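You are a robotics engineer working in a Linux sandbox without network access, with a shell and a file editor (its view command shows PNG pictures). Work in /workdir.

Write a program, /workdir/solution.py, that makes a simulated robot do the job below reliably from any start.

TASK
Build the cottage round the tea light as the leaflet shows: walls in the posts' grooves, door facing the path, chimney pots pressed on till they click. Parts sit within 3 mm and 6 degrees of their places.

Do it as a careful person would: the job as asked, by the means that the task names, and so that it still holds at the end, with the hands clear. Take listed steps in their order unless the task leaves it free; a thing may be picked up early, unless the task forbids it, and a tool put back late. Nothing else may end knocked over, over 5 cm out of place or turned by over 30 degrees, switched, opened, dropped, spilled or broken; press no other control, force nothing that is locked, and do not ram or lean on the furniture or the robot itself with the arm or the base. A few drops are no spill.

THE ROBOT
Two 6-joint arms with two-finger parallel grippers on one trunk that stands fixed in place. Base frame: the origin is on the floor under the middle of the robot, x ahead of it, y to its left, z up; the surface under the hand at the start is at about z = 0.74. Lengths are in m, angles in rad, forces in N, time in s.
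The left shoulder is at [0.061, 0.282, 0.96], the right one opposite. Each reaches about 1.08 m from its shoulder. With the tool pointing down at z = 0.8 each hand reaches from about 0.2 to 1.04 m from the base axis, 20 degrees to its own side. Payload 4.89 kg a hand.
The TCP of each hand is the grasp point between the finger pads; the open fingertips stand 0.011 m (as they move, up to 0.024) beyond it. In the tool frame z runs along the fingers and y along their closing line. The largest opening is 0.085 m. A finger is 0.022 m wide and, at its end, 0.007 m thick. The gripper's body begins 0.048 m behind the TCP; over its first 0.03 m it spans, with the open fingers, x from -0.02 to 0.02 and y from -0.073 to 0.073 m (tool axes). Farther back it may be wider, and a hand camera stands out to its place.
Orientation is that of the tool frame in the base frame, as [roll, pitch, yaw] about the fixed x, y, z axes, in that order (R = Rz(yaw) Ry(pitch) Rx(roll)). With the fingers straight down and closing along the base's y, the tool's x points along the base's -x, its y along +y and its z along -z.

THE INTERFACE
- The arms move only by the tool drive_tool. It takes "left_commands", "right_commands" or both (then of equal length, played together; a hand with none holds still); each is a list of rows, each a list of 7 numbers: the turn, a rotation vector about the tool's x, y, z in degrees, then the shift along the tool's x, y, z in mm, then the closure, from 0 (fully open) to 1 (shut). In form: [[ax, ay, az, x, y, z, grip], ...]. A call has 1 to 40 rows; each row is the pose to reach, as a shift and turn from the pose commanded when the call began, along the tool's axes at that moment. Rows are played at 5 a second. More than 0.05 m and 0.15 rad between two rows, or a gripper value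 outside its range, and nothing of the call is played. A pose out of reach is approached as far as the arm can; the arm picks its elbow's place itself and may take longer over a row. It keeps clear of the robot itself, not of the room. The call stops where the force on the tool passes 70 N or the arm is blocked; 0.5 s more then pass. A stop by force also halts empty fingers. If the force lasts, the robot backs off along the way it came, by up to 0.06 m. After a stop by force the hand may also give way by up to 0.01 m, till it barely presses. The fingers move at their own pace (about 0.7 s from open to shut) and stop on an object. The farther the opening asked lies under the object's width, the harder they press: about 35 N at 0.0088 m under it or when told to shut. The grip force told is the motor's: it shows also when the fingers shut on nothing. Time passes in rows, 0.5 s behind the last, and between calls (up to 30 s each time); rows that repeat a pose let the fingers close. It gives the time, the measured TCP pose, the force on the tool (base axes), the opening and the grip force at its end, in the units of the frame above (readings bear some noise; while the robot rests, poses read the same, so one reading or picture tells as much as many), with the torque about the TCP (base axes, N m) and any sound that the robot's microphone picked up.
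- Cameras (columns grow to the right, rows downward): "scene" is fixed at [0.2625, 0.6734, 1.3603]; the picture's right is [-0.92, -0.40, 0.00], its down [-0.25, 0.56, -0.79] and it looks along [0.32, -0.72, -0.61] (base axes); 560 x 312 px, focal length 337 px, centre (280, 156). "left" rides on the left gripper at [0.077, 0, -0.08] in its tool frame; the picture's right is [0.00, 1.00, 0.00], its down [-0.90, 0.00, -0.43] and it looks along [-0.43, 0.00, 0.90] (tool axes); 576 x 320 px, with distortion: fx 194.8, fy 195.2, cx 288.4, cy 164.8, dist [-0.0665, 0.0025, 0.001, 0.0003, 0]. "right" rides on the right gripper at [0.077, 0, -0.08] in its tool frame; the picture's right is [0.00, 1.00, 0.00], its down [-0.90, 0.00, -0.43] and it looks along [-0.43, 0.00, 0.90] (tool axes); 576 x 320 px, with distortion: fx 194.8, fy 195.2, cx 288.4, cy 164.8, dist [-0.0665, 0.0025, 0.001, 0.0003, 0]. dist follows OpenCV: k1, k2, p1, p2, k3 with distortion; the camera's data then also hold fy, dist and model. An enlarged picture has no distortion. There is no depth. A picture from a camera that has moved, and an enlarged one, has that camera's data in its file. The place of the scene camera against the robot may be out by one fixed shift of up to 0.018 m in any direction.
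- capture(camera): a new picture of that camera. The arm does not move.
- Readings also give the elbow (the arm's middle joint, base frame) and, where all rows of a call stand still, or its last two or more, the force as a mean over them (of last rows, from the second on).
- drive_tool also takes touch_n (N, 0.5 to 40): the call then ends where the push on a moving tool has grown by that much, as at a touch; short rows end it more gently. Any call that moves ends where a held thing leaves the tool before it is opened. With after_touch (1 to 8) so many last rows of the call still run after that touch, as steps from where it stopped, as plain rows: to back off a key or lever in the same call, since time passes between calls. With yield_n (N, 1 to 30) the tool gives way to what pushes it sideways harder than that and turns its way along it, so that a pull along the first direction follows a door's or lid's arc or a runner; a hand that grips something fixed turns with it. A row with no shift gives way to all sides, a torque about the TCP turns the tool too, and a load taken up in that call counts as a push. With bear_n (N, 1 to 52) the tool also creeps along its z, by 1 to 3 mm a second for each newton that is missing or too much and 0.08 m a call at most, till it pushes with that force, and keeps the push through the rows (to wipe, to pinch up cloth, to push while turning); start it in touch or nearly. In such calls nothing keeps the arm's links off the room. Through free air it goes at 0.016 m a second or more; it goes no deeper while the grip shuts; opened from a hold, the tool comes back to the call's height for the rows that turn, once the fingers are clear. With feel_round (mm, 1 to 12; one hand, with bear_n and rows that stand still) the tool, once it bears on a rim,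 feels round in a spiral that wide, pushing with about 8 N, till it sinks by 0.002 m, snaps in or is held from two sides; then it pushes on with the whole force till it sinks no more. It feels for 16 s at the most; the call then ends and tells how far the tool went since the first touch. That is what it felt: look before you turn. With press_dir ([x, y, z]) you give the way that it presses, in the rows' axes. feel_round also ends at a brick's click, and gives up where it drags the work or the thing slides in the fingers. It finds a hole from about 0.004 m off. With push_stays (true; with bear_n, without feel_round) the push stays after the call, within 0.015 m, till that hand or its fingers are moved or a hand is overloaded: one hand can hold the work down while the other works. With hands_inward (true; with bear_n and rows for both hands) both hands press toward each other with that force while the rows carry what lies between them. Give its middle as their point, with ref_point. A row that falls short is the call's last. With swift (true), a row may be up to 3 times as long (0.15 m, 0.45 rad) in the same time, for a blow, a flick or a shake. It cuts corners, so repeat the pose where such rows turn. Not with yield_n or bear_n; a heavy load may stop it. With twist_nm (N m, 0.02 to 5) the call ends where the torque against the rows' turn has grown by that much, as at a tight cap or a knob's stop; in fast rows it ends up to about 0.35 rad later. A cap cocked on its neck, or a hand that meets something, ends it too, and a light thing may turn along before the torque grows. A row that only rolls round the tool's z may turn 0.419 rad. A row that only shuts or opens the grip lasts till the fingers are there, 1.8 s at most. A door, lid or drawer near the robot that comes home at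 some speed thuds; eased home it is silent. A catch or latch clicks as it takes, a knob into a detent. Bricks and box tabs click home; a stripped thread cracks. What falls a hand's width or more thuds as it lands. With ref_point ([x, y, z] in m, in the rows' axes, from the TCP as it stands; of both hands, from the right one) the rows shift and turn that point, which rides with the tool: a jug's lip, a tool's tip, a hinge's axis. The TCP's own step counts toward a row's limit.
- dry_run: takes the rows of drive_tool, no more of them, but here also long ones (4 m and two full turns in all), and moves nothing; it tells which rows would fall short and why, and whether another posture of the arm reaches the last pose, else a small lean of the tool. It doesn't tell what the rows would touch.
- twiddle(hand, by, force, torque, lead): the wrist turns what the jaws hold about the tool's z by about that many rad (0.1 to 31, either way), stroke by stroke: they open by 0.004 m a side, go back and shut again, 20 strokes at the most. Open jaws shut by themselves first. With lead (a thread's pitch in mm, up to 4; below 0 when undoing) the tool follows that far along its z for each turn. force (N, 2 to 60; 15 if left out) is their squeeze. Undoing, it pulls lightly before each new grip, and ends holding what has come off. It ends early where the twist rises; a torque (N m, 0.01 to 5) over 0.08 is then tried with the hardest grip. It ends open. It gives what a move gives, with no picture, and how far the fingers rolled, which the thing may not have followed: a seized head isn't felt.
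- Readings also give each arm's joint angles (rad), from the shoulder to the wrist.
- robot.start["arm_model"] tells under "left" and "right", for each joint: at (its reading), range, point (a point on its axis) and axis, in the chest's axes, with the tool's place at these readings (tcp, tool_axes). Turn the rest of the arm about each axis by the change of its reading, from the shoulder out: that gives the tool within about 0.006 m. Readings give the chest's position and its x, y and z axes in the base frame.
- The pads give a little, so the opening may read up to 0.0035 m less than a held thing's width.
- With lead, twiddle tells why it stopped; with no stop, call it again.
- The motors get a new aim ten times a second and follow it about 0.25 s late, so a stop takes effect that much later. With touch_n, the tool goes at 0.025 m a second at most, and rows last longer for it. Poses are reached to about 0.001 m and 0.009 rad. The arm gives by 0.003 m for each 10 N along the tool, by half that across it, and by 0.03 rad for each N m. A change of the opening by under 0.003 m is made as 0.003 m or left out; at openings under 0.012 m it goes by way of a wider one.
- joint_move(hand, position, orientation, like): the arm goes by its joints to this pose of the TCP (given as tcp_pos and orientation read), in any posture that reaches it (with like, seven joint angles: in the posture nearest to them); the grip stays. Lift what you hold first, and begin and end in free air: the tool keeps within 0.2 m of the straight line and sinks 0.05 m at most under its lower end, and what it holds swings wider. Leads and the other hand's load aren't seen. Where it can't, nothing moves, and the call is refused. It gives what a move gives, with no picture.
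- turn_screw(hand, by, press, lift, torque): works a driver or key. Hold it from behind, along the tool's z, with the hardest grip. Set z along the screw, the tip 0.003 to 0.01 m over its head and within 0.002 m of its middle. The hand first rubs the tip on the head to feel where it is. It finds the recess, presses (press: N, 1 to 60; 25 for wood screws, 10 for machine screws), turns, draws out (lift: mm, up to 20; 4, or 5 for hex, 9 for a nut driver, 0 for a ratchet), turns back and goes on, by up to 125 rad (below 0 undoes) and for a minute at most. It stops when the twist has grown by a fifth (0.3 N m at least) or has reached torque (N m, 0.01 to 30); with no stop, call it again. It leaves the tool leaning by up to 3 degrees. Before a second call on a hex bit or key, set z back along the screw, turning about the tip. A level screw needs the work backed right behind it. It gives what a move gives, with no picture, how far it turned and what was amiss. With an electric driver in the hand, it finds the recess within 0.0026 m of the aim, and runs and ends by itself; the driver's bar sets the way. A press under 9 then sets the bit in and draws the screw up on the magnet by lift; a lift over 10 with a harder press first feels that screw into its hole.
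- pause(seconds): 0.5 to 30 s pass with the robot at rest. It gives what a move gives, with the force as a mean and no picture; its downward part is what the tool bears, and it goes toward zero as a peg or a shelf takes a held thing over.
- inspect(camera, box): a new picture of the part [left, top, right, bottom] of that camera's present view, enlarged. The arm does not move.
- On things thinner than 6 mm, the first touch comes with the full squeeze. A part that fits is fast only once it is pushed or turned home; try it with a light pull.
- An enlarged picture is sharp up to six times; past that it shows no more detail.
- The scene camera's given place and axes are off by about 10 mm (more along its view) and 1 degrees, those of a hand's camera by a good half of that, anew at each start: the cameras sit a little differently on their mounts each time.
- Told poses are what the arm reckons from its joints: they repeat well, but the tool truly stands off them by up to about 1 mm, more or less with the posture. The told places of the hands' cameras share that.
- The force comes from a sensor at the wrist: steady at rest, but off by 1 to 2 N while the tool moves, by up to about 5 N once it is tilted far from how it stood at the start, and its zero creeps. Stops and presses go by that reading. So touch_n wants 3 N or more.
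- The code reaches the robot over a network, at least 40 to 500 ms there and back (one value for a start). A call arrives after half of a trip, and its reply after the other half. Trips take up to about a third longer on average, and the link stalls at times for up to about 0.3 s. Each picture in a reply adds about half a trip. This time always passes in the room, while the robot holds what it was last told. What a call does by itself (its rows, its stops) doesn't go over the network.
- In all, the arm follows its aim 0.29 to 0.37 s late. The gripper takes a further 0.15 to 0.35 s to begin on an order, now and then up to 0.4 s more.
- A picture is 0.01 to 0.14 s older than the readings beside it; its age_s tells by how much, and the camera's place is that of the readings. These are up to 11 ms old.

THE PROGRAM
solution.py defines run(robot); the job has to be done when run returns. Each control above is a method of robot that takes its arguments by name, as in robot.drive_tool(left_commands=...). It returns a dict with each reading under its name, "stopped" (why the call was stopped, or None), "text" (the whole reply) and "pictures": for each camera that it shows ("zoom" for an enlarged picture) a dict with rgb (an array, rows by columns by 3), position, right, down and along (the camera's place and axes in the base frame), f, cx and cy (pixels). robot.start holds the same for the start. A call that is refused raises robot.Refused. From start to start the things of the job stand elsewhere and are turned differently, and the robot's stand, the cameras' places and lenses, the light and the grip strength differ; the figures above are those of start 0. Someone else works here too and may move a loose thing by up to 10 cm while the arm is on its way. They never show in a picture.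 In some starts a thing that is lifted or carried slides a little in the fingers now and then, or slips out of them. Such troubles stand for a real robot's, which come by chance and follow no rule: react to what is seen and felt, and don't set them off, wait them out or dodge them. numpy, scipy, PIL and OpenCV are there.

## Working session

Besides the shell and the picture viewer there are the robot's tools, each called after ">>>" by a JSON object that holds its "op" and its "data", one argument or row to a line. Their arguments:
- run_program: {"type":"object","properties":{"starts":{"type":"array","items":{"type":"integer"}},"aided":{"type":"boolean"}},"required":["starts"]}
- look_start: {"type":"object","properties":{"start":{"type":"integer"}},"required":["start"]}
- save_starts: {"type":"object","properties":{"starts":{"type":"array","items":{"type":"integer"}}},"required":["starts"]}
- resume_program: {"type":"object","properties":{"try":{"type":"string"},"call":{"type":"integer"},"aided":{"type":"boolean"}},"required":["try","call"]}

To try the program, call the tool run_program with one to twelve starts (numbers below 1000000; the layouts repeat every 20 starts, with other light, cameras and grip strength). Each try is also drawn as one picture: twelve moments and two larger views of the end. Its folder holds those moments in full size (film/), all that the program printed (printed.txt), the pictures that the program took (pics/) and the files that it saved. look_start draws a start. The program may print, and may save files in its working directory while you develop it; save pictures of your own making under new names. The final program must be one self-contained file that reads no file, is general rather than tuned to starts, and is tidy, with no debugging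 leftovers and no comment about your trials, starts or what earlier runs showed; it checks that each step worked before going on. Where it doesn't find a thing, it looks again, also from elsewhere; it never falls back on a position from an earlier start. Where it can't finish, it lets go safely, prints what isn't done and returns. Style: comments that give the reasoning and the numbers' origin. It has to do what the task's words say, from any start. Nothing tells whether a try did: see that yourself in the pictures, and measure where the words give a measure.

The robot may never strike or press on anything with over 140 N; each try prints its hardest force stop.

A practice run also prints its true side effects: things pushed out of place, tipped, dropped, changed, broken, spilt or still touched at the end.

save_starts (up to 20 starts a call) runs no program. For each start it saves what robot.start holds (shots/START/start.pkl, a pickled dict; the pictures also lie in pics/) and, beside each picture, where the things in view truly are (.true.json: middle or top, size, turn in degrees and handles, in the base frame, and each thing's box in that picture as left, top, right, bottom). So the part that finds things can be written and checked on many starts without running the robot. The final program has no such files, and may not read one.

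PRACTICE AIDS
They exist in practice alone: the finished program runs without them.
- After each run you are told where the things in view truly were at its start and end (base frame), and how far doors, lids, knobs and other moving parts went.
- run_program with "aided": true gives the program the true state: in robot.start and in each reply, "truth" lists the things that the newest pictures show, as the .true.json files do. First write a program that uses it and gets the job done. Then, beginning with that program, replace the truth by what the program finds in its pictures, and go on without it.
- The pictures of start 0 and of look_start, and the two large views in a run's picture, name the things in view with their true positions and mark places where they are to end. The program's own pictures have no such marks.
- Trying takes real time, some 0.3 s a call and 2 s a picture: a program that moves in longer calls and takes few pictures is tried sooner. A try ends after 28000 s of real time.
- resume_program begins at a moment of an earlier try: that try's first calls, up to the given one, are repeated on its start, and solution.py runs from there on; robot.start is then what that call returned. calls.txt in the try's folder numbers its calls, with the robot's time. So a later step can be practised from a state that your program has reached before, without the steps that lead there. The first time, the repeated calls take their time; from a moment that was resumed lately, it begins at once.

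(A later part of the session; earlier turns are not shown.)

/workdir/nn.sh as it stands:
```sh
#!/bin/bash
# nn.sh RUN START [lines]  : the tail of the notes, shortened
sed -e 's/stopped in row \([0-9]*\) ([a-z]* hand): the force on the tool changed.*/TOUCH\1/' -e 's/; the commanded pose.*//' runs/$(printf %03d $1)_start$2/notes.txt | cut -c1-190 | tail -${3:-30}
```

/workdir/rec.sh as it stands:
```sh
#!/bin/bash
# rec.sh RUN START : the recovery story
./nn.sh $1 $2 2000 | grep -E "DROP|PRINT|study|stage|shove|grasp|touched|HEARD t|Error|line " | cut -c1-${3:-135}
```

>>> {"op": "run_program", "data": {
  "starts": [112,114,115,116,117,118,119,120,121,122,123,124]
}}

```text
start 112: the program ran to its end; ended at 686 s after 383 calls; force stops 0; side effects: none; picture: runs/024_start112/film.png
truly, at the start (base frame, m): battery tea light middle [0.792, -0.269, 0.769], turned 113.0 degrees; grooved corner post middle [0.58, -0.13, 0.796], turned -90.0 degrees; grooved corner post middle [0.638, -0.13, 0.796], turned 0.0 degrees; grooved corner post middle [0.696, -0.13, 0.796], turned -180.0 degrees; grooved corner post middle [0.754, -0.13, 0.796], turned -90.0 degrees; plain wall middle [0.715, 0.168, 0.788], turned -90.0 degrees; window wall middle [0.56, 0.168, 0.788], turned -90.0 degrees; window wall middle [0.78, 0.168, 0.788], turned -90.0 degrees; door wall middle [0.635, 0.168, 0.788], turned -90.0 degrees; cottage roof middle [0.722, 0.316, 0.787], turned 92.0 degrees; fir tree middle [0.541, -0.189, 0.786], turned 99.0 degrees; chimney pot middle [0.699, -0.391, 0.749], turned -15.0 degrees; chimney pot middle [0.619, -0.235, 0.762], turned 48.0 degrees; blue plug middle [0.606, -0.529, 0.747], turned -1.0 degrees; cottage base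 middle [0.67, 0.01, 0.761], turned -90.0 degrees; red plug middle [0.546, -0.519, 0.747], turned -1.0 degrees
truly, at the end (base frame, m): battery tea light middle [0.696, 0.01, 0.784], turned 124.0 degrees; grooved corner post middle [0.658, -0.035, 0.799], turned 0.0 degrees; grooved corner post middle [0.658, 0.057, 0.799], turned -90.0 degrees; grooved corner post middle [0.734, -0.036, 0.799], turned 89.0 degrees; grooved corner post middle [0.734, 0.056, 0.799], turned 180.0 degrees; plain wall middle [0.734, 0.01, 0.803], turned -91.0 degrees; window wall middle [0.696, -0.035, 0.803], turned 0.0 degrees; window wall middle [0.697, 0.057, 0.803], turned 0.0 degrees; door wall middle [0.658, 0.011, 0.803], turned -91.0 degrees; cottage roof middle [0.697, 0.011, 0.871], turned 90.0 degrees; fir tree middle [0.601, -0.035, 0.791], turned 98.0 degrees; chimney pot middle [0.653, 0.011, 0.909], turned 89.0 degrees; chimney pot middle [0.741, 0.011, 0.909], turned 37.0 degrees; cottage base middle [0.67, 0.011, 0.761], turned -90.0 degrees; cottage project board middle [0.67, 0.01, 0.751], turned -90.0 degrees; folded blue t-shirt middle [0.63, 0.55, 0.771], turned -89.0 degrees
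The cottage is built.
calls 383 t 685 cpu 70

start 114: the program ran to its end; ended at 696 s after 396 calls; force stops 0; side effects: none; picture: runs/024_start114/film.png
truly, at the start (base frame, m): battery tea light middle [0.546, -0.483, 0.765], turned 169.0 degrees; grooved corner post middle [0.58, -0.23, 0.796], turned -90.0 degrees; grooved corner post middle [0.638, -0.23, 0.796], turned 0.0 degrees; grooved corner post middle [0.696, -0.23, 0.796], turned -180.0 degrees; grooved corner post middle [0.754, -0.23, 0.796], turned -90.0 degrees; plain wall middle [0.715, 0.068, 0.788], turned -90.0 degrees; window wall middle [0.56, 0.068, 0.788], turned -90.0 degrees; window wall middle [0.78, 0.068, 0.788], turned -90.0 degrees; door wall middle [0.635, 0.068, 0.788], turned -90.0 degrees; cottage roof middle [0.593, 0.238, 0.787], turned 8.0 degrees; fir tree middle [0.649, -0.332, 0.786], turned -104.0 degrees; chimney pot middle [0.47, -0.377, 0.751], turned -131.0 degrees; chimney pot middle [0.602, -0.5, 0.751], turned 72.0 degrees; blue plug middle [0.606, -0.629, 0.747], turned -1.0 degrees; red plug middle [0.546, -0.619, 0.747], turned -1.0 degrees; cottage base middle [0.67, -0.09, 0.761], turned -90.0 degrees
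truly, at the end (base frame, m): battery tea light middle [0.694, -0.089, 0.784], turned -131.0 degrees; grooved corner post middle [0.657, -0.135, 0.799], turned 0.0 degrees; grooved corner post middle [0.657, -0.043, 0.799], turned -91.0 degrees; grooved corner post middle [0.733, -0.135, 0.799], turned 90.0 degrees; grooved corner post middle [0.733, -0.043, 0.799], turned -180.0 degrees; plain wall middle [0.733, -0.089, 0.803], turned -90.0 degrees; window wall middle [0.695, -0.135, 0.803], turned 0.0 degrees; window wall middle [0.695, -0.044, 0.803], turned 0.0 degrees; door wall middle [0.657, -0.089, 0.803], turned -90.0 degrees; cottage roof middle [0.695, -0.09, 0.871], turned 90.0 degrees; fir tree middle [0.601, -0.135, 0.791], turned -90.0 degrees; chimney pot middle [0.739, -0.089, 0.909], turned -125.0 degrees; chimney pot middle [0.651, -0.09, 0.909], turned 69.0 degrees; cottage base middle [0.669, -0.089, 0.761], turned -90.0 degrees; cottage project board middle [0.67, -0.09, 0.751], turned -90.0 degrees; folded blue t-shirt middle [0.63, 0.451, 0.771], turned -89.0 degrees
The cottage is built.
calls 396 t 695 cpu 49

start 115: the program ran to its end; ended at 575 s after 343 calls; force stops 0; side effects: none; picture: runs/024_start115/film.png
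truly, at the start (base frame, m): battery tea light middle [0.5, -0.371, 0.764], turned -73.0 degrees; grooved corner post middle [0.58, -0.18, 0.796], turned -90.0 degrees; grooved corner post middle [0.638, -0.18, 0.796], turned 0.0 degrees; grooved corner post middle [0.696, -0.18, 0.796], turned -180.0 degrees; grooved corner post middle [0.754, -0.18, 0.796], turned -90.0 degrees; plain wall middle [0.715, 0.118, 0.788], turned -90.0 degrees; window wall middle [0.56, 0.118, 0.788], turned -90.0 degrees; window wall middle [0.78, 0.118, 0.788], turned -90.0 degrees; door wall middle [0.635, 0.118, 0.788], turned -90.0 degrees; cottage roof middle [0.646, 0.257, 0.787], turned 142.0 degrees; fir tree middle [0.795, -0.347, 0.786], turned 2.0 degrees; chimney pot middle [0.653, -0.277, 0.762], turned 99.0 degrees; chimney pot middle [0.764, -0.301, 0.762], turned -19.0 degrees; blue plug middle [0.606, -0.579, 0.747], turned -1.0 degrees; red plug middle [0.546, -0.569, 0.747], turned -1.0 degrees; cottage base middle [0.67, -0.04, 0.761], turned -90.0 degrees
truly, at the end (base frame, m): battery tea light middle [0.696, -0.04, 0.784], turned -70.0 degrees; grooved corner post middle [0.657, -0.086, 0.799], turned 0.0 degrees; grooved corner post middle [0.658, 0.006, 0.799], turned -90.0 degrees; grooved corner post middle [0.733, -0.086, 0.799], turned 89.0 degrees; grooved corner post middle [0.734, 0.006, 0.799], turned 180.0 degrees; plain wall middle [0.733, -0.04, 0.803], turned -90.0 degrees; window wall middle [0.696, -0.086, 0.803], turned 0.0 degrees; window wall middle [0.696, 0.006, 0.803], turned 0.0 degrees; door wall middle [0.658, -0.04, 0.803], turned -90.0 degrees; cottage roof middle [0.696, -0.04, 0.871], turned 90.0 degrees; fir tree middle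 [0.601, -0.086, 0.791], turned 32.0 degrees; chimney pot middle [0.74, -0.04, 0.909], turned 92.0 degrees; chimney pot middle [0.652, -0.039, 0.909], turned -9.0 degrees; cottage base middle [0.669, -0.04, 0.761], turned -90.0 degrees; cottage project board middle [0.67, -0.04, 0.751], turned -90.0 degrees; folded blue t-shirt middle [0.63, 0.5, 0.771], turned -89.0 degrees
The cottage is built.
calls 343 t 575 cpu 48

start 116: the program ran to its end; ended at 550 s after 349 calls; force stops 0; side effects: none; picture: runs/024_start116/film.png
truly, at the start (base frame, m): battery tea light middle [0.827, -0.346, 0.769], turned 82.0 degrees; grooved corner post middle [0.63, -0.18, 0.796], turned -90.0 degrees; grooved corner post middle [0.688, -0.18, 0.796], turned 0.0 degrees; grooved corner post middle [0.746, -0.18, 0.796], turned -180.0 degrees; grooved corner post middle [0.804, -0.18, 0.796], turned -90.0 degrees; plain wall middle [0.765, 0.118, 0.788], turned -90.0 degrees; window wall middle [0.61, 0.118, 0.788], turned -90.0 degrees; window wall middle [0.83, 0.118, 0.788], turned -90.0 degrees; door wall middle [0.685, 0.118, 0.788], turned -90.0 degrees; cottage roof middle [0.617, 0.283, 0.787], turned 117.0 degrees; fir tree middle [0.637, -0.296, 0.786], turned -125.0 degrees; chimney pot middle [0.556, -0.12, 0.751], turned 114.0 degrees; chimney pot middle [0.604, -0.449, 0.751], turned -76.0 degrees; cottage base middle [0.72, -0.04, 0.761], turned -90.0 degrees; cottage project board middle [0.72, -0.04, 0.751], turned -90.0 degrees; folded blue t-shirt middle [0.68, 0.501, 0.771], turned -89.0 degrees
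truly, at the end (base frame, m): battery tea light middle [0.746, -0.039, 0.784], turned 96.0 degrees; grooved corner post middle [0.708, -0.086, 0.799], turned 0.0 degrees; grooved corner post middle [0.708, 0.006, 0.799], turned -90.0 degrees; grooved corner post middle [0.784, -0.086, 0.799], turned 90.0 degrees; grooved corner post middle [0.784, 0.006, 0.799], turned -180.0 degrees; plain wall middle [0.784, -0.04, 0.803], turned -90.0 degrees; window wall middle [0.747, -0.086, 0.803], turned 1.0 degrees; window wall middle [0.746, 0.006, 0.803], turned 0.0 degrees; door wall middle [0.708, -0.04, 0.803], turned -90.0 degrees; cottage roof middle [0.746, -0.04, 0.872], turned 90.0 degrees; fir tree middle [0.652, -0.086, 0.791], turned -119.0 degrees; chimney pot middle [0.79, -0.04, 0.909], turned 110.0 degrees; chimney pot middle [0.702, -0.04, 0.909], turned -55.0 degrees; cottage base middle [0.72, -0.04, 0.761], turned -90.0 degrees; cottage project board middle [0.72, -0.04, 0.751], turned -90.0 degrees; red plug middle [0.596, -0.569, 0.747], turned -1.0 degrees
The cottage is built.
calls 349 t 550 cpu 50

start 117: the program ran to its end; ended at 664 s after 369 calls; force stops 0; side effects: none; picture: runs/024_start117/film.png
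truly, at the start (base frame, m): battery tea light middle [0.606, -0.333, 0.765], turned -121.0 degrees; grooved corner post middle [0.53, -0.08, 0.796], turned -90.0 degrees; grooved corner post middle [0.588, -0.08, 0.796], turned 0.0 degrees; grooved corner post middle [0.646, -0.08, 0.796], turned -180.0 degrees; grooved corner post middle [0.704, -0.08, 0.796], turned -90.0 degrees; plain wall middle [0.665, 0.218, 0.788], turned -90.0 degrees; window wall middle [0.51, 0.218, 0.788], turned -90.0 degrees; window wall middle [0.73, 0.218, 0.788], turned -90.0 degrees; door wall middle [0.585, 0.218, 0.788], turned -90.0 degrees; cottage roof middle [0.505, 0.361, 0.787], turned -29.0 degrees; fir tree middle [0.48, -0.386, 0.751], turned -8.0 degrees; chimney pot middle [0.608, -0.198, 0.762], turned -43.0 degrees; chimney pot middle [0.557, -0.34, 0.751], turned -120.0 degrees; cottage base middle [0.62, 0.06, 0.761], turned -90.0 degrees; blue plug middle [0.556, -0.479, 0.747], turned -1.0 degrees; cottage project board middle [0.62, 0.06, 0.751], turned -90.0 degrees
truly, at the end (base frame, m): battery tea light middle [0.645, 0.061, 0.784], turned -133.0 degrees; grooved corner post middle [0.607, 0.014, 0.799], turned 0.0 degrees; grooved corner post middle [0.607, 0.106, 0.799], turned -90.0 degrees; grooved corner post middle [0.683, 0.014, 0.799], turned 91.0 degrees; grooved corner post middle [0.683, 0.106, 0.799], turned 180.0 degrees; plain wall middle [0.683, 0.06, 0.803], turned -90.0 degrees; window wall middle [0.646, 0.013, 0.803], turned 0.0 degrees; window wall middle [0.645, 0.106, 0.803], turned 0.0 degrees; door wall middle [0.607, 0.06, 0.803], turned -90.0 degrees; cottage roof middle [0.645, 0.06, 0.871], turned -90.0 degrees; fir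 tree middle [0.552, 0.014, 0.791], turned 104.0 degrees; chimney pot middle [0.601, 0.06, 0.909], turned -42.0 degrees; chimney pot middle [0.689, 0.06, 0.909], turned -139.0 degrees; cottage base middle [0.619, 0.06, 0.761], turned -90.0 degrees; cottage project board middle [0.62, 0.06, 0.751], turned -90.0 degrees; red plug middle [0.496, -0.469, 0.747], turned -1.0 degrees
The cottage is built.
calls 369 t 663 cpu 48

start 118: the program ran to its end; ended at 807 s after 493 calls; force stops 0; side effects: none; picture: runs/024_start118/film.png
truly, at the start (base frame, m): battery tea light middle [0.639, -0.293, 0.769], turned -156.0 degrees; grooved corner post middle [0.58, -0.08, 0.796], turned -90.0 degrees; grooved corner post middle [0.638, -0.08, 0.796], turned 0.0 degrees; grooved corner post middle [0.696, -0.08, 0.796], turned -180.0 degrees; grooved corner post middle [0.754, -0.08, 0.796], turned -90.0 degrees; plain wall middle [0.715, 0.218, 0.788], turned -90.0 degrees; window wall middle [0.56, 0.218, 0.788], turned -90.0 degrees; window wall middle [0.78, 0.218, 0.788], turned -90.0 degrees; door wall middle [0.635, 0.218, 0.788], turned -90.0 degrees; cottage roof middle [0.72, 0.389, 0.787], turned -45.0 degrees; fir tree middle [0.641, -0.19, 0.786], turned -91.0 degrees; chimney pot middle [0.789, 0.075, 0.762], turned -21.0 degrees; chimney pot middle [0.47, -0.048, 0.751], turned -9.0 degrees; cottage base middle [0.67, 0.06, 0.761], turned -90.0 degrees; cottage project board middle [0.67, 0.06, 0.751], turned -90.0 degrees; cottage leaflet middle [0.921, 0.06, 0.873], turned -90.0 degrees
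truly, at the end (base frame, m): battery tea light middle [0.696, 0.061, 0.784], turned -156.0 degrees; grooved corner post middle [0.657, 0.014, 0.799], turned 1.0 degrees; grooved corner post middle [0.658, 0.106, 0.799], turned -90.0 degrees; grooved corner post middle [0.734, 0.014, 0.799], turned 90.0 degrees; grooved corner post middle [0.734, 0.106, 0.799], turned -180.0 degrees; plain wall middle [0.734, 0.061, 0.803], turned -90.0 degrees; window wall middle [0.696, 0.014, 0.803], turned 0.0 degrees; window wall middle [0.696, 0.106, 0.803], turned 0.0 degrees; door wall middle [0.657, 0.06, 0.803], turned -90.0 degrees; cottage roof middle [0.696, 0.059, 0.871], turned -90.0 degrees; fir tree middle [0.601, 0.014, 0.791], turned -90.0 degrees; chimney pot middle [0.652, 0.059, 0.909], turned -20.0 degrees; chimney pot middle [0.74, 0.06, 0.909], turned -8.0 degrees; cottage base middle [0.67, 0.06, 0.761], turned -90.0 degrees; cottage project board middle [0.67, 0.06, 0.751], turned -90.0 degrees; folded blue t-shirt middle [0.63, 0.6, 0.771], turned -89.0 degrees
the plain wall can't be made out in the hand; trying again
the fingers did not close on the plain wall as they should; trying again
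the fingers did not close on the plain wall as they should; trying again
the plain wall slipped out of the fingers; trying again
The cottage is built.
calls 493 t 807 cpu 103

start 119: the program ran to its end; ended at 638 s after 335 calls; force stops 0; side effects: none; picture: runs/024_start119/film.png
truly, at the start (base frame, m): battery tea light middle [0.676, -0.279, 0.769], turned 64.0 degrees; grooved corner post middle [0.53, -0.23, 0.796], turned -90.0 degrees; grooved corner post middle [0.588, -0.23, 0.796], turned 0.0 degrees; grooved corner post middle [0.646, -0.23, 0.796], turned -180.0 degrees; grooved corner post middle [0.704, -0.23, 0.796], turned -90.0 degrees; plain wall middle [0.665, 0.068, 0.788], turned -90.0 degrees; window wall middle [0.51, 0.068, 0.788], turned -90.0 degrees; window wall middle [0.73, 0.068, 0.788], turned -90.0 degrees; door wall middle [0.585, 0.068, 0.788], turned -90.0 degrees; cottage roof middle [0.535, 0.224, 0.787], turned 160.0 degrees; fir tree middle [0.496, -0.311, 0.786], turned -77.0 degrees; chimney pot middle [0.772, -0.372, 0.762], turned -19.0 degrees; chimney pot middle [0.494, -0.442, 0.762], turned -71.0 degrees; cottage base middle [0.62, -0.09, 0.761], turned -90.0 degrees; blue plug middle [0.556, -0.629, 0.747], turned -1.0 degrees; cottage project board middle [0.62, -0.09, 0.751], turned -90.0 degrees
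truly, at the end (base frame, m): grooved corner post middle [0.608, -0.136, 0.799], turned 0.0 degrees; grooved corner post middle [0.608, -0.044, 0.799], turned -90.0 degrees; grooved corner post middle [0.684, -0.136, 0.799], turned 90.0 degrees; grooved corner post middle [0.684, -0.044, 0.799], turned -180.0 degrees; plain wall middle [0.684, -0.09, 0.803], turned -90.0 degrees; window wall middle [0.647, -0.136, 0.803], turned 1.0 degrees; window wall middle [0.646, -0.044, 0.803], turned -1.0 degrees; door wall middle [0.607, -0.09, 0.803], turned -90.0 degrees; cottage roof middle [0.646, -0.091, 0.871], turned 90.0 degrees; fir tree middle [0.552, -0.136, 0.791], turned -61.0 degrees; chimney pot middle [0.602, -0.091, 0.909], turned -3.0 degrees; chimney pot middle [0.69, -0.091, 0.909], turned -57.0 degrees; cottage base middle [0.62, -0.09, 0.761], turned -90.0 degrees; cottage project board middle [0.62, -0.09, 0.751], turned -90.0 degrees; folded blue t-shirt middle [0.58, 0.45, 0.771], turned -89.0 degrees; red plug middle [0.496, -0.619, 0.747], turned -1.0 degrees
The cottage is built.
calls 335 t 636 cpu 45

start 120: the program ran to its end; ended at 561 s after 354 calls; force stops 0; side effects: none; picture: runs/024_start120/film.png
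truly, at the start (base frame, m): battery tea light middle [0.729, -0.184, 0.769], turned -36.0 degrees; grooved corner post middle [0.53, -0.13, 0.796], turned -90.0 degrees; grooved corner post middle [0.588, -0.13, 0.796], turned 0.0 degrees; grooved corner post middle [0.646, -0.13, 0.796], turned -180.0 degrees; grooved corner post middle [0.704, -0.13, 0.796], turned -90.0 degrees; plain wall middle [0.665, 0.168, 0.788], turned -90.0 degrees; window wall middle [0.51, 0.168, 0.788], turned -90.0 degrees; window wall middle [0.73, 0.168, 0.788], turned -90.0 degrees; door wall middle [0.585, 0.168, 0.788], turned -90.0 degrees; cottage roof middle [0.511, 0.309, 0.787], turned 50.0 degrees; fir tree middle [0.466, -0.346, 0.786], turned 101.0 degrees; chimney pot middle [0.531, -0.209, 0.762], turned 58.0 degrees; chimney pot middle [0.658, -0.096, 0.762], turned 163.0 degrees; cottage base middle [0.62, 0.01, 0.761], turned -90.0 degrees; cottage project board middle [0.62, 0.01, 0.751], turned -90.0 degrees; blue plug middle [0.556, -0.529, 0.747], turned -1.0 degrees
truly, at the end (base frame, m): battery tea light middle [0.645, 0.01, 0.784], turned -9.0 degrees; grooved corner post middle [0.607, -0.036, 0.799], turned 0.0 degrees; grooved corner post middle [0.607, 0.056, 0.799], turned -91.0 degrees; grooved corner post middle [0.683, -0.036, 0.799], turned 90.0 degrees; grooved corner post middle [0.684, 0.056, 0.799], turned 180.0 degrees; plain wall middle [0.683, 0.01, 0.803], turned -91.0 degrees; window wall middle [0.646, -0.037, 0.803], turned 0.0 degrees; window wall middle [0.646, 0.056, 0.803], turned 0.0 degrees; door wall middle [0.608, 0.01, 0.803], turned -90.0 degrees; cottage roof middle [0.645, 0.009, 0.871], turned 90.0 degrees; fir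 tree middle [0.551, -0.036, 0.791], turned 119.0 degrees; chimney pot middle [0.689, 0.009, 0.909], turned 55.0 degrees; chimney pot middle [0.601, 0.01, 0.909], turned 129.0 degrees; cottage base middle [0.619, 0.01, 0.761], turned -90.0 degrees; cottage project board middle [0.62, 0.01, 0.751], turned -90.0 degrees; red plug middle [0.496, -0.519, 0.747], turned -1.0 degrees
The cottage is built.
calls 354 t 560 cpu 51

start 121: the program ran to its end; ended at 632 s after 390 calls; force stops 0; side effects: none; picture: runs/024_start121/film.png
truly, at the start (base frame, m): battery tea light middle [0.681, -0.325, 0.769], turned -40.0 degrees; grooved corner post middle [0.53, -0.23, 0.796], turned -90.0 degrees; grooved corner post middle [0.588, -0.23, 0.796], turned 0.0 degrees; grooved corner post middle [0.646, -0.23, 0.796], turned -180.0 degrees; grooved corner post middle [0.704, -0.23, 0.796], turned -90.0 degrees; plain wall middle [0.665, 0.068, 0.788], turned -90.0 degrees; window wall middle [0.51, 0.068, 0.788], turned -90.0 degrees; window wall middle [0.73, 0.068, 0.788], turned -90.0 degrees; door wall middle [0.585, 0.068, 0.788], turned -90.0 degrees; cottage roof middle [0.511, 0.216, 0.787], turned -41.0 degrees; fir tree middle [0.485, -0.362, 0.786], turned 168.0 degrees; chimney pot middle [0.418, -0.227, 0.751], turned 42.0 degrees; chimney pot middle [0.513, -0.303, 0.762], turned -157.0 degrees; cottage base middle [0.62, -0.09, 0.761], turned -90.0 degrees; cottage project board middle [0.62, -0.09, 0.751], turned -90.0 degrees; red plug middle [0.496, -0.619, 0.747], turned -1.0 degrees
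truly, at the end (base frame, m): battery tea light middle [0.647, -0.09, 0.784], turned -27.0 degrees; grooved corner post middle [0.608, -0.137, 0.799], turned 0.0 degrees; grooved corner post middle [0.608, -0.045, 0.799], turned -90.0 degrees; grooved corner post middle [0.684, -0.137, 0.799], turned 90.0 degrees; grooved corner post middle [0.684, -0.045, 0.799], turned -180.0 degrees; plain wall middle [0.684, -0.091, 0.803], turned -90.0 degrees; window wall middle [0.646, -0.137, 0.803], turned 0.0 degrees; window wall middle [0.646, -0.045, 0.803], turned -180.0 degrees; door wall middle [0.608, -0.091, 0.803], turned -90.0 degrees; cottage roof middle [0.647, -0.09, 0.871], turned -90.0 degrees; fir tree middle [0.551, -0.136, 0.791], turned 166.0 degrees; chimney pot middle [0.691, -0.091, 0.909], turned 30.0 degrees; chimney pot middle [0.603, -0.09, 0.909], turned -157.0 degrees; cottage base middle [0.62, -0.091, 0.761], turned -90.0 degrees; cottage project board middle [0.62, -0.09, 0.751], turned -90.0 degrees; red plug middle [0.496, -0.619, 0.747], turned -1.0 degrees
the window wall slipped out of the fingers; trying again
The cottage is built.
calls 390 t 632 cpu 54

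start 122: the program ran to its end; ended at 631 s after 368 calls; force stops 0; side effects: none; picture: runs/024_start122/film.png
truly, at the start (base frame, m): battery tea light middle [0.485, -0.434, 0.764], turned 20.0 degrees; grooved corner post middle [0.53, -0.18, 0.796], turned -90.0 degrees; grooved corner post middle [0.588, -0.18, 0.796], turned 0.0 degrees; grooved corner post middle [0.646, -0.18, 0.796], turned -180.0 degrees; grooved corner post middle [0.704, -0.18, 0.796], turned -90.0 degrees; plain wall middle [0.665, 0.118, 0.788], turned -90.0 degrees; window wall middle [0.51, 0.118, 0.788], turned -90.0 degrees; window wall middle [0.73, 0.118, 0.788], turned -90.0 degrees; door wall middle [0.585, 0.118, 0.788], turned -90.0 degrees; cottage roof middle [0.579, 0.27, 0.787], turned -80.0 degrees; fir tree middle [0.624, -0.402, 0.786], turned 89.0 degrees; chimney pot middle [0.693, -0.233, 0.762], turned -152.0 degrees; chimney pot middle [0.597, -0.228, 0.762], turned 81.0 degrees; cottage base middle [0.62, -0.04, 0.761], turned -90.0 degrees; cottage project board middle [0.62, -0.04, 0.751], turned -90.0 degrees; blue plug middle [0.556, -0.579, 0.747], turned -1.0 degrees
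truly, at the end (base frame, m): battery tea light middle [0.645, -0.038, 0.784], turned 81.0 degrees; grooved corner post middle [0.607, -0.085, 0.799], turned 0.0 degrees; grooved corner post middle [0.607, 0.007, 0.799], turned -90.0 degrees; grooved corner post middle [0.683, -0.085, 0.799], turned 90.0 degrees; grooved corner post middle [0.683, 0.007, 0.799], turned -180.0 degrees; plain wall middle [0.684, -0.039, 0.803], turned -90.0 degrees; window wall middle [0.645, -0.085, 0.803], turned 0.0 degrees; window wall middle [0.645, 0.007, 0.803], turned -1.0 degrees; door wall middle [0.607, -0.039, 0.803], turned -90.0 degrees; cottage roof middle [0.645, -0.04, 0.871], turned -90.0 degrees; fir tree middle [0.551, -0.085, 0.791], turned 93.0 degrees; chimney pot middle [0.601, -0.04, 0.909], turned -146.0 degrees; chimney pot middle [0.689, -0.04, 0.909], turned 83.0 degrees; cottage base middle [0.619, -0.039, 0.761], turned -90.0 degrees; cottage project board middle [0.62, -0.04, 0.751], turned -90.0 degrees; folded blue t-shirt middle [0.58, 0.501, 0.771], turned -89.0 degrees
The cottage is built.
calls 368 t 631 cpu 46

start 123: the program ran to its end; ended at 568 s after 356 calls; force stops 0; side effects: none; picture: runs/024_start123/film.png
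truly, at the start (base frame, m): battery tea light middle [0.521, -0.199, 0.769], turned 17.0 degrees; grooved corner post middle [0.53, -0.13, 0.796], turned -90.0 degrees; grooved corner post middle [0.588, -0.13, 0.796], turned 0.0 degrees; grooved corner post middle [0.646, -0.13, 0.796], turned -180.0 degrees; grooved corner post middle [0.704, -0.13, 0.796], turned -90.0 degrees; plain wall middle [0.665, 0.168, 0.788], turned -90.0 degrees; window wall middle [0.51, 0.168, 0.788], turned -90.0 degrees; window wall middle [0.73, 0.168, 0.788], turned -90.0 degrees; door wall middle [0.585, 0.168, 0.788], turned -90.0 degrees; cottage roof middle [0.484, 0.302, 0.787], turned 21.0 degrees; fir tree middle [0.496, -0.358, 0.786], turned -60.0 degrees; chimney pot middle [0.663, -0.232, 0.762], turned -171.0 degrees; chimney pot middle [0.437, -0.253, 0.751], turned -174.0 degrees; cottage base middle [0.62, 0.01, 0.761], turned -90.0 degrees; cottage project board middle [0.62, 0.01, 0.751], turned -90.0 degrees; cottage leaflet middle [0.871, 0.01, 0.873], turned -90.0 degrees
truly, at the end (base frame, m): battery tea light middle [0.647, 0.01, 0.784], turned 18.0 degrees; grooved corner post middle [0.608, -0.036, 0.799], turned 0.0 degrees; grooved corner post middle [0.608, 0.056, 0.799], turned -90.0 degrees; grooved corner post middle [0.684, -0.036, 0.799], turned 89.0 degrees; grooved corner post middle [0.684, 0.056, 0.799], turned 180.0 degrees; plain wall middle [0.684, 0.01, 0.803], turned -90.0 degrees; window wall middle [0.646, -0.036, 0.803], turned 0.0 degrees; window wall middle [0.646, 0.057, 0.803], turned 0.0 degrees; door wall middle [0.608, 0.01, 0.803], turned -90.0 degrees; cottage roof middle [0.646, 0.009, 0.871], turned 90.0 degrees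; fir tree middle [0.552, -0.036, 0.791], turned -45.0 degrees; chimney pot middle [0.602, 0.01, 0.909], turned 176.0 degrees; chimney pot middle [0.69, 0.009, 0.909], turned 172.0 degrees; cottage base middle [0.62, 0.01, 0.761], turned -90.0 degrees; cottage project board middle [0.62, 0.01, 0.751], turned -90.0 degrees; red plug middle [0.496, -0.519, 0.747], turned -1.0 degrees
The cottage is built.
calls 356 t 567 cpu 45

start 124: the program ran to its end; ended at 608 s after 347 calls; force stops 0; side effects: none; picture: runs/024_start124/film.png
truly, at the start (base frame, m): battery tea light middle [0.769, -0.316, 0.769], turned 109.0 degrees; grooved corner post middle [0.53, -0.18, 0.796], turned -90.0 degrees; grooved corner post middle [0.588, -0.18, 0.796], turned 0.0 degrees; grooved corner post middle [0.646, -0.18, 0.796], turned -180.0 degrees; grooved corner post middle [0.704, -0.18, 0.796], turned -90.0 degrees; plain wall middle [0.665, 0.118, 0.788], turned -90.0 degrees; window wall middle [0.51, 0.118, 0.788], turned -90.0 degrees; window wall middle [0.73, 0.118, 0.788], turned -90.0 degrees; door wall middle [0.585, 0.118, 0.788], turned -90.0 degrees; cottage roof middle [0.694, 0.296, 0.787], turned 78.0 degrees; fir tree middle [0.69, -0.362, 0.786], turned 30.0 degrees; chimney pot middle [0.676, -0.223, 0.762], turned 65.0 degrees; chimney pot middle [0.487, -0.266, 0.762], turned 11.0 degrees; cottage base middle [0.62, -0.04, 0.761], turned -90.0 degrees; cottage project board middle [0.62, -0.04, 0.751], turned -90.0 degrees; cottage leaflet middle [0.871, -0.04, 0.873], turned -90.0 degrees
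truly, at the end (base frame, m): battery tea light middle [0.645, -0.04, 0.784], turned 109.0 degrees; grooved corner post middle [0.607, -0.086, 0.799], turned 0.0 degrees; grooved corner post middle [0.607, 0.006, 0.799], turned -90.0 degrees; grooved corner post middle [0.683, -0.086, 0.799], turned 90.0 degrees; grooved corner post middle [0.684, 0.006, 0.799], turned 180.0 degrees; plain wall middle [0.683, -0.04, 0.803], turned -90.0 degrees; window wall middle [0.645, -0.086, 0.803], turned 0.0 degrees; window wall middle [0.646, 0.005, 0.803], turned 0.0 degrees; door wall middle [0.608, -0.041, 0.803], turned -90.0 degrees; cottage roof middle [0.645, -0.04, 0.871], turned 90.0 degrees; fir tree middle [0.551, -0.086, 0.791], turned 43.0 degrees; chimney pot middle [0.601, -0.04, 0.909], turned 77.0 degrees; chimney pot middle [0.689, -0.04, 0.909], turned 13.0 degrees; cottage base middle [0.619, -0.04, 0.761], turned -90.0 degrees; cottage project board middle [0.62, -0.04, 0.751], turned -90.0 degrees; red plug middle [0.496, -0.569, 0.747], turned -1.0 degrees
The cottage is built.
calls 347 t 607 cpu 50
```

```bash
cd /workdir; ./nn.sh 24 118 3000 | grep -n -B14 -A62 "can't be made out" | grep -v anchor | cut -c1-170; echo; ./rec.sh 24 121 | grep -A6 -B2 PRINT
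```

```text
83-[161 275s] sits post [-0.4, 0.65, -0.19]m [0.15, -0.03, -0.32] 0.83 [132, 81, -37, 17, 90]
84-[165 284s] post <[64.1, 46.2, 0.0] yaw 180.0 tilt 0.0> 0.80
85-[165 284s] post <[64.0, -46.3, 0.0] yaw 89.2 tilt 0.0> 0.84
86-[165 284s] post <[-12.1, 46.2, 0.0] yaw -89.8 tilt 0.0> 0.77
87-[165 284s] post <[-12.0, -46.1, 0.0] yaw -1.3 tilt 0.0> 0.78
88-[165 284s] grasp plain wall left 0.52 26.0m 0.0m [-0.04, 0.04, -89.98] [0.0, 0.0, -89.96]
89-[168 289s] last look plain wall [0.38, -0.25, 0.03, -0.29, -1.66, -0.6]m 0.97
90-[171 294s] gripped 3.9m 4.0m [0.22, -0.42, 0.53]m [-1.4, 0.1, 0.2]
93-[175 299s] in hand [0.96, 0.44, 17.42]m [0.78, 7.41, -0.12] 0.46
96-[178 301s] in hand [-0.52, 0.17, 15.2]m [1.84, 6.64, -0.25] 0.52
97:[178 301s] PRINT the plain wall can't be made out in the hand; trying again
98-[186 314s] base [-0.84, -0.08, 0.21]m -0.3m 0.95
99-[192 325s] painted plain wall 1.00
100-[192 325s] study plain wall <[-36.2, 279.5, -12.8] yaw 89.5 tilt 90.4> 0.86 85 inf
101-[194 329s] post <[64.0, 46.4, 0.0] yaw 178.7 tilt 0.0> 0.76
102-[194 329s] post <[64.1, -46.3, 0.0] yaw 89.6 tilt 0.0> 0.84
103-[194 329s] post <[-11.9, 46.3, 0.0] yaw -90.5 tilt 0.0> 0.79
104-[194 329s] post <[-12.0, -46.0, 0.0] yaw -0.8 tilt 0.0> 0.83
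105-[194 329s] stage plain wall left 5.20 85.0m <[-105.0, 243.0, -13.0] yaw -0.0 tilt 90.0>
106-[197 345s] last look plain wall [-0.27, -0.02, -0.13, -1.42, 2.67, -0.17]m 0.95
107-[201 350s] gripped 70.8m 82.0m [-1.21, 0.72, -6.02]m [-0.0, 0.7, 13.9]
108-[203 353s] PRINT the fingers did not close on the plain wall as they should; trying again
109-[206 357s] base [-0.51, 0.25, 0.0]m 13.1m 0.95
110-[208 360s] painted plain wall 1.00
111-[212 367s] painted plain wall 1.00
112-[212 367s] study plain wall <[-109.9, 277.9, -13.3] yaw -90.8 tilt 89.5> 0.83 84 inf
113-[214 372s] post <[64.0, 46.4, 0.0] yaw 178.9 tilt 0.0> 0.76
114-[214 372s] post <[64.1, -46.3, 0.0] yaw 90.0 tilt 0.0> 0.84
115-[214 372s] post <[-11.9, 46.3, 0.0] yaw -90.5 tilt 0.0> 0.82
116-[214 372s] post <[-12.0, -46.0, 0.0] yaw -1.1 tilt 0.0> 0.82
117-[214 372s] stage plain wall left 6.60 85.0m <[-105.0, 243.0, -13.0] yaw -0.0 tilt 90.0>
118-[217 388s] last look plain wall [-0.04, 0.06, -0.22, -0.17, 2.81, -0.08]m 0.96
119-[221 393s] gripped 69.2m 82.0m [-1.16, 1.29, -6.34]m [-1.6, 3.4, 14.2]
120-[223 396s] PRINT the fingers did not close on the plain wall as they should; trying again
121-[226 400s] base [-0.47, 0.36, 0.2]m 0.6m 0.95
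122-[228 404s] painted plain wall 1.00
123-[232 410s] painted plain wall 1.00
124-[232 410s] study plain wall <[-35.5, 274.2, -12.8] yaw 89.1 tilt 90.3> 0.85 87 inf
125-[234 416s] post <[64.1, 46.2, 0.0] yaw -179.3 tilt 0.0> 0.83
126-[234 416s] post <[64.0, -46.4, 0.0] yaw 91.7 tilt 0.0> 0.71
127-[234 416s] post <[-12.0, 46.1, 0.0] yaw -89.8 tilt 0.0> 0.82
128-[234 416s] post <[-11.9, -46.2, 0.0] yaw -0.2 tilt 0.0> 0.86
129-[234 416s] grasp plain wall left 15.05 85.0m 22.0m [-0.42, -53.0, -0.84] [-57.04, 0.13, 170.47]
130-[237 424s] last look plain wall [-0.19, -0.03, 0.32, -1.35, -0.83, 0.41]m 0.94
131-[245 434s] gripped 82.3m 82.0m [-0.12, -0.26, -1.06]m [0.5, -1.8, 1.5]
132-[247 442s] PRINT the plain wall slipped out of the fingers; trying again
133-[251 447s] base [-0.5, 0.32, 0.04]m -3.9m 0.94
134-[253 451s] painted plain wall 62.5m
135-[257 457s] painted plain wall 1.00
136-[257 457s] study plain wall <[30.4, 154.9, 25.4] yaw 127.6 tilt 63.3> 0.88 108 81.48
137-[259 464s] post <[64.1, 46.3, 0.0] yaw -179.4 tilt 0.0> 0.82
138-[259 464s] post <[64.0, -46.5, 0.0] yaw 91.0 tilt 0.0> 0.74
139-[259 464s] post <[-11.7, 46.0, 0.0] yaw -89.8 tilt 0.0> 0.82
140-[259 464s] post <[-12.0, -46.2, 0.0] yaw -0.2 tilt 0.0> 0.85
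141-[259 464s] grasp plain wall left 10.94 26.0m 0.0m [37.3, -2.2, -81.51] [-29.03, -28.93, -86.77]
142-[262 470s] last look plain wall [0.06, -0.42, 0.01, -0.1, -0.25, -0.47]m 0.96
143-[265 476s] gripped 3.9m 4.0m [-0.69, 0.11, -1.09]m [-1.7, -1.8, 1.0]
146-[269 482s] in hand [-1.02, 1.15, -0.26]m [0.08, 0.07, -0.41] 0.75
147-[274 487s] lined up [0.0, 0.0, 0.08] [-0.09, -0.51, -0.11]
148-[275 489s] sink 71.0m 72.3m [1.6, 2.0, -0.4] [-0.23, 0.14, -0.18] None
149-[276 493s] sink 4.0m 4.0m [1.1, 1.3, -0.1] [-0.15, 0.13, -0.15] None
150-[277 494s] sink -3.0m 3.2m [1.7, 1.7, 0.1] [-0.14, 0.13, -0.2] TOUCH5
153-[280 498s] in hand [0.22, 0.39, 3.16]m [-0.05, -0.5, -0.33] 0.77
154-[285 504s] lined up [-0.0, 0.0, 0.08] [-0.64, 0.04, -0.34]
155-[286 507s] sink 71.0m 70.2m [1.0, 1.9, -0.4] [-0.21, 0.07, -0.11] None
156-[287 510s] sink 4.0m 4.2m [0.9, 1.5, -0.5] [-0.19, 0.14, -0.13] None
157-[288 512s] sink -3.0m 0.3m [2.0, 0.0, 2.2] [-0.17, 0.07, -0.15] TOUCH7

[182 315s] grasp window wall left 0.73 26.0m 0.0m [0.37, -0.37, -90.02] [0.0, 0.0, 0.1]
[206 352s] grasp window wall left 0.74 26.0m 0.0m [0.31, -0.31, -89.97] [0.0, 0.0, 0.2]
[213 365s] PRINT the window wall slipped out of the fingers; trying again
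[223 381s] study window wall <[109.8, 157.8, -15.2] yaw -89.9 tilt 2.8> 0.90 94 53.11
[225 385s] grasp window wall left 2.22 26.0m 0.0m [-2.53, -1.89, 90.1] [0.0, 0.0, 0.24]
[249 425s] grasp door wall left 0.37 26.0m 0.0m [0.15, -0.15, -89.99] [-0.0, -0.0, -90.36]
[292 488s] grasp roof left 0.32 36.0m 0.0m [0.0, -0.0, 49.41] [0.0, 0.0, -0.0]m
[310 516s] grasp chimney pot right 0.96 40.0m 0.0m [-0.0, -0.0, 14.99] [0.0, 0.0, 14.96]
[340 560s] grasp chimney pot right 0.98 40.0m 0.0m [-0.0, -0.0, 15.33] [0.0, 0.0, 14.96]
[365 596s] grasp fir tree right 0.65 50.0m 0.0m [-0.07, -14.0, -0.55] [0.0, -14.0, 0.0]
[390 632s] PRINT The cottage is built.
```

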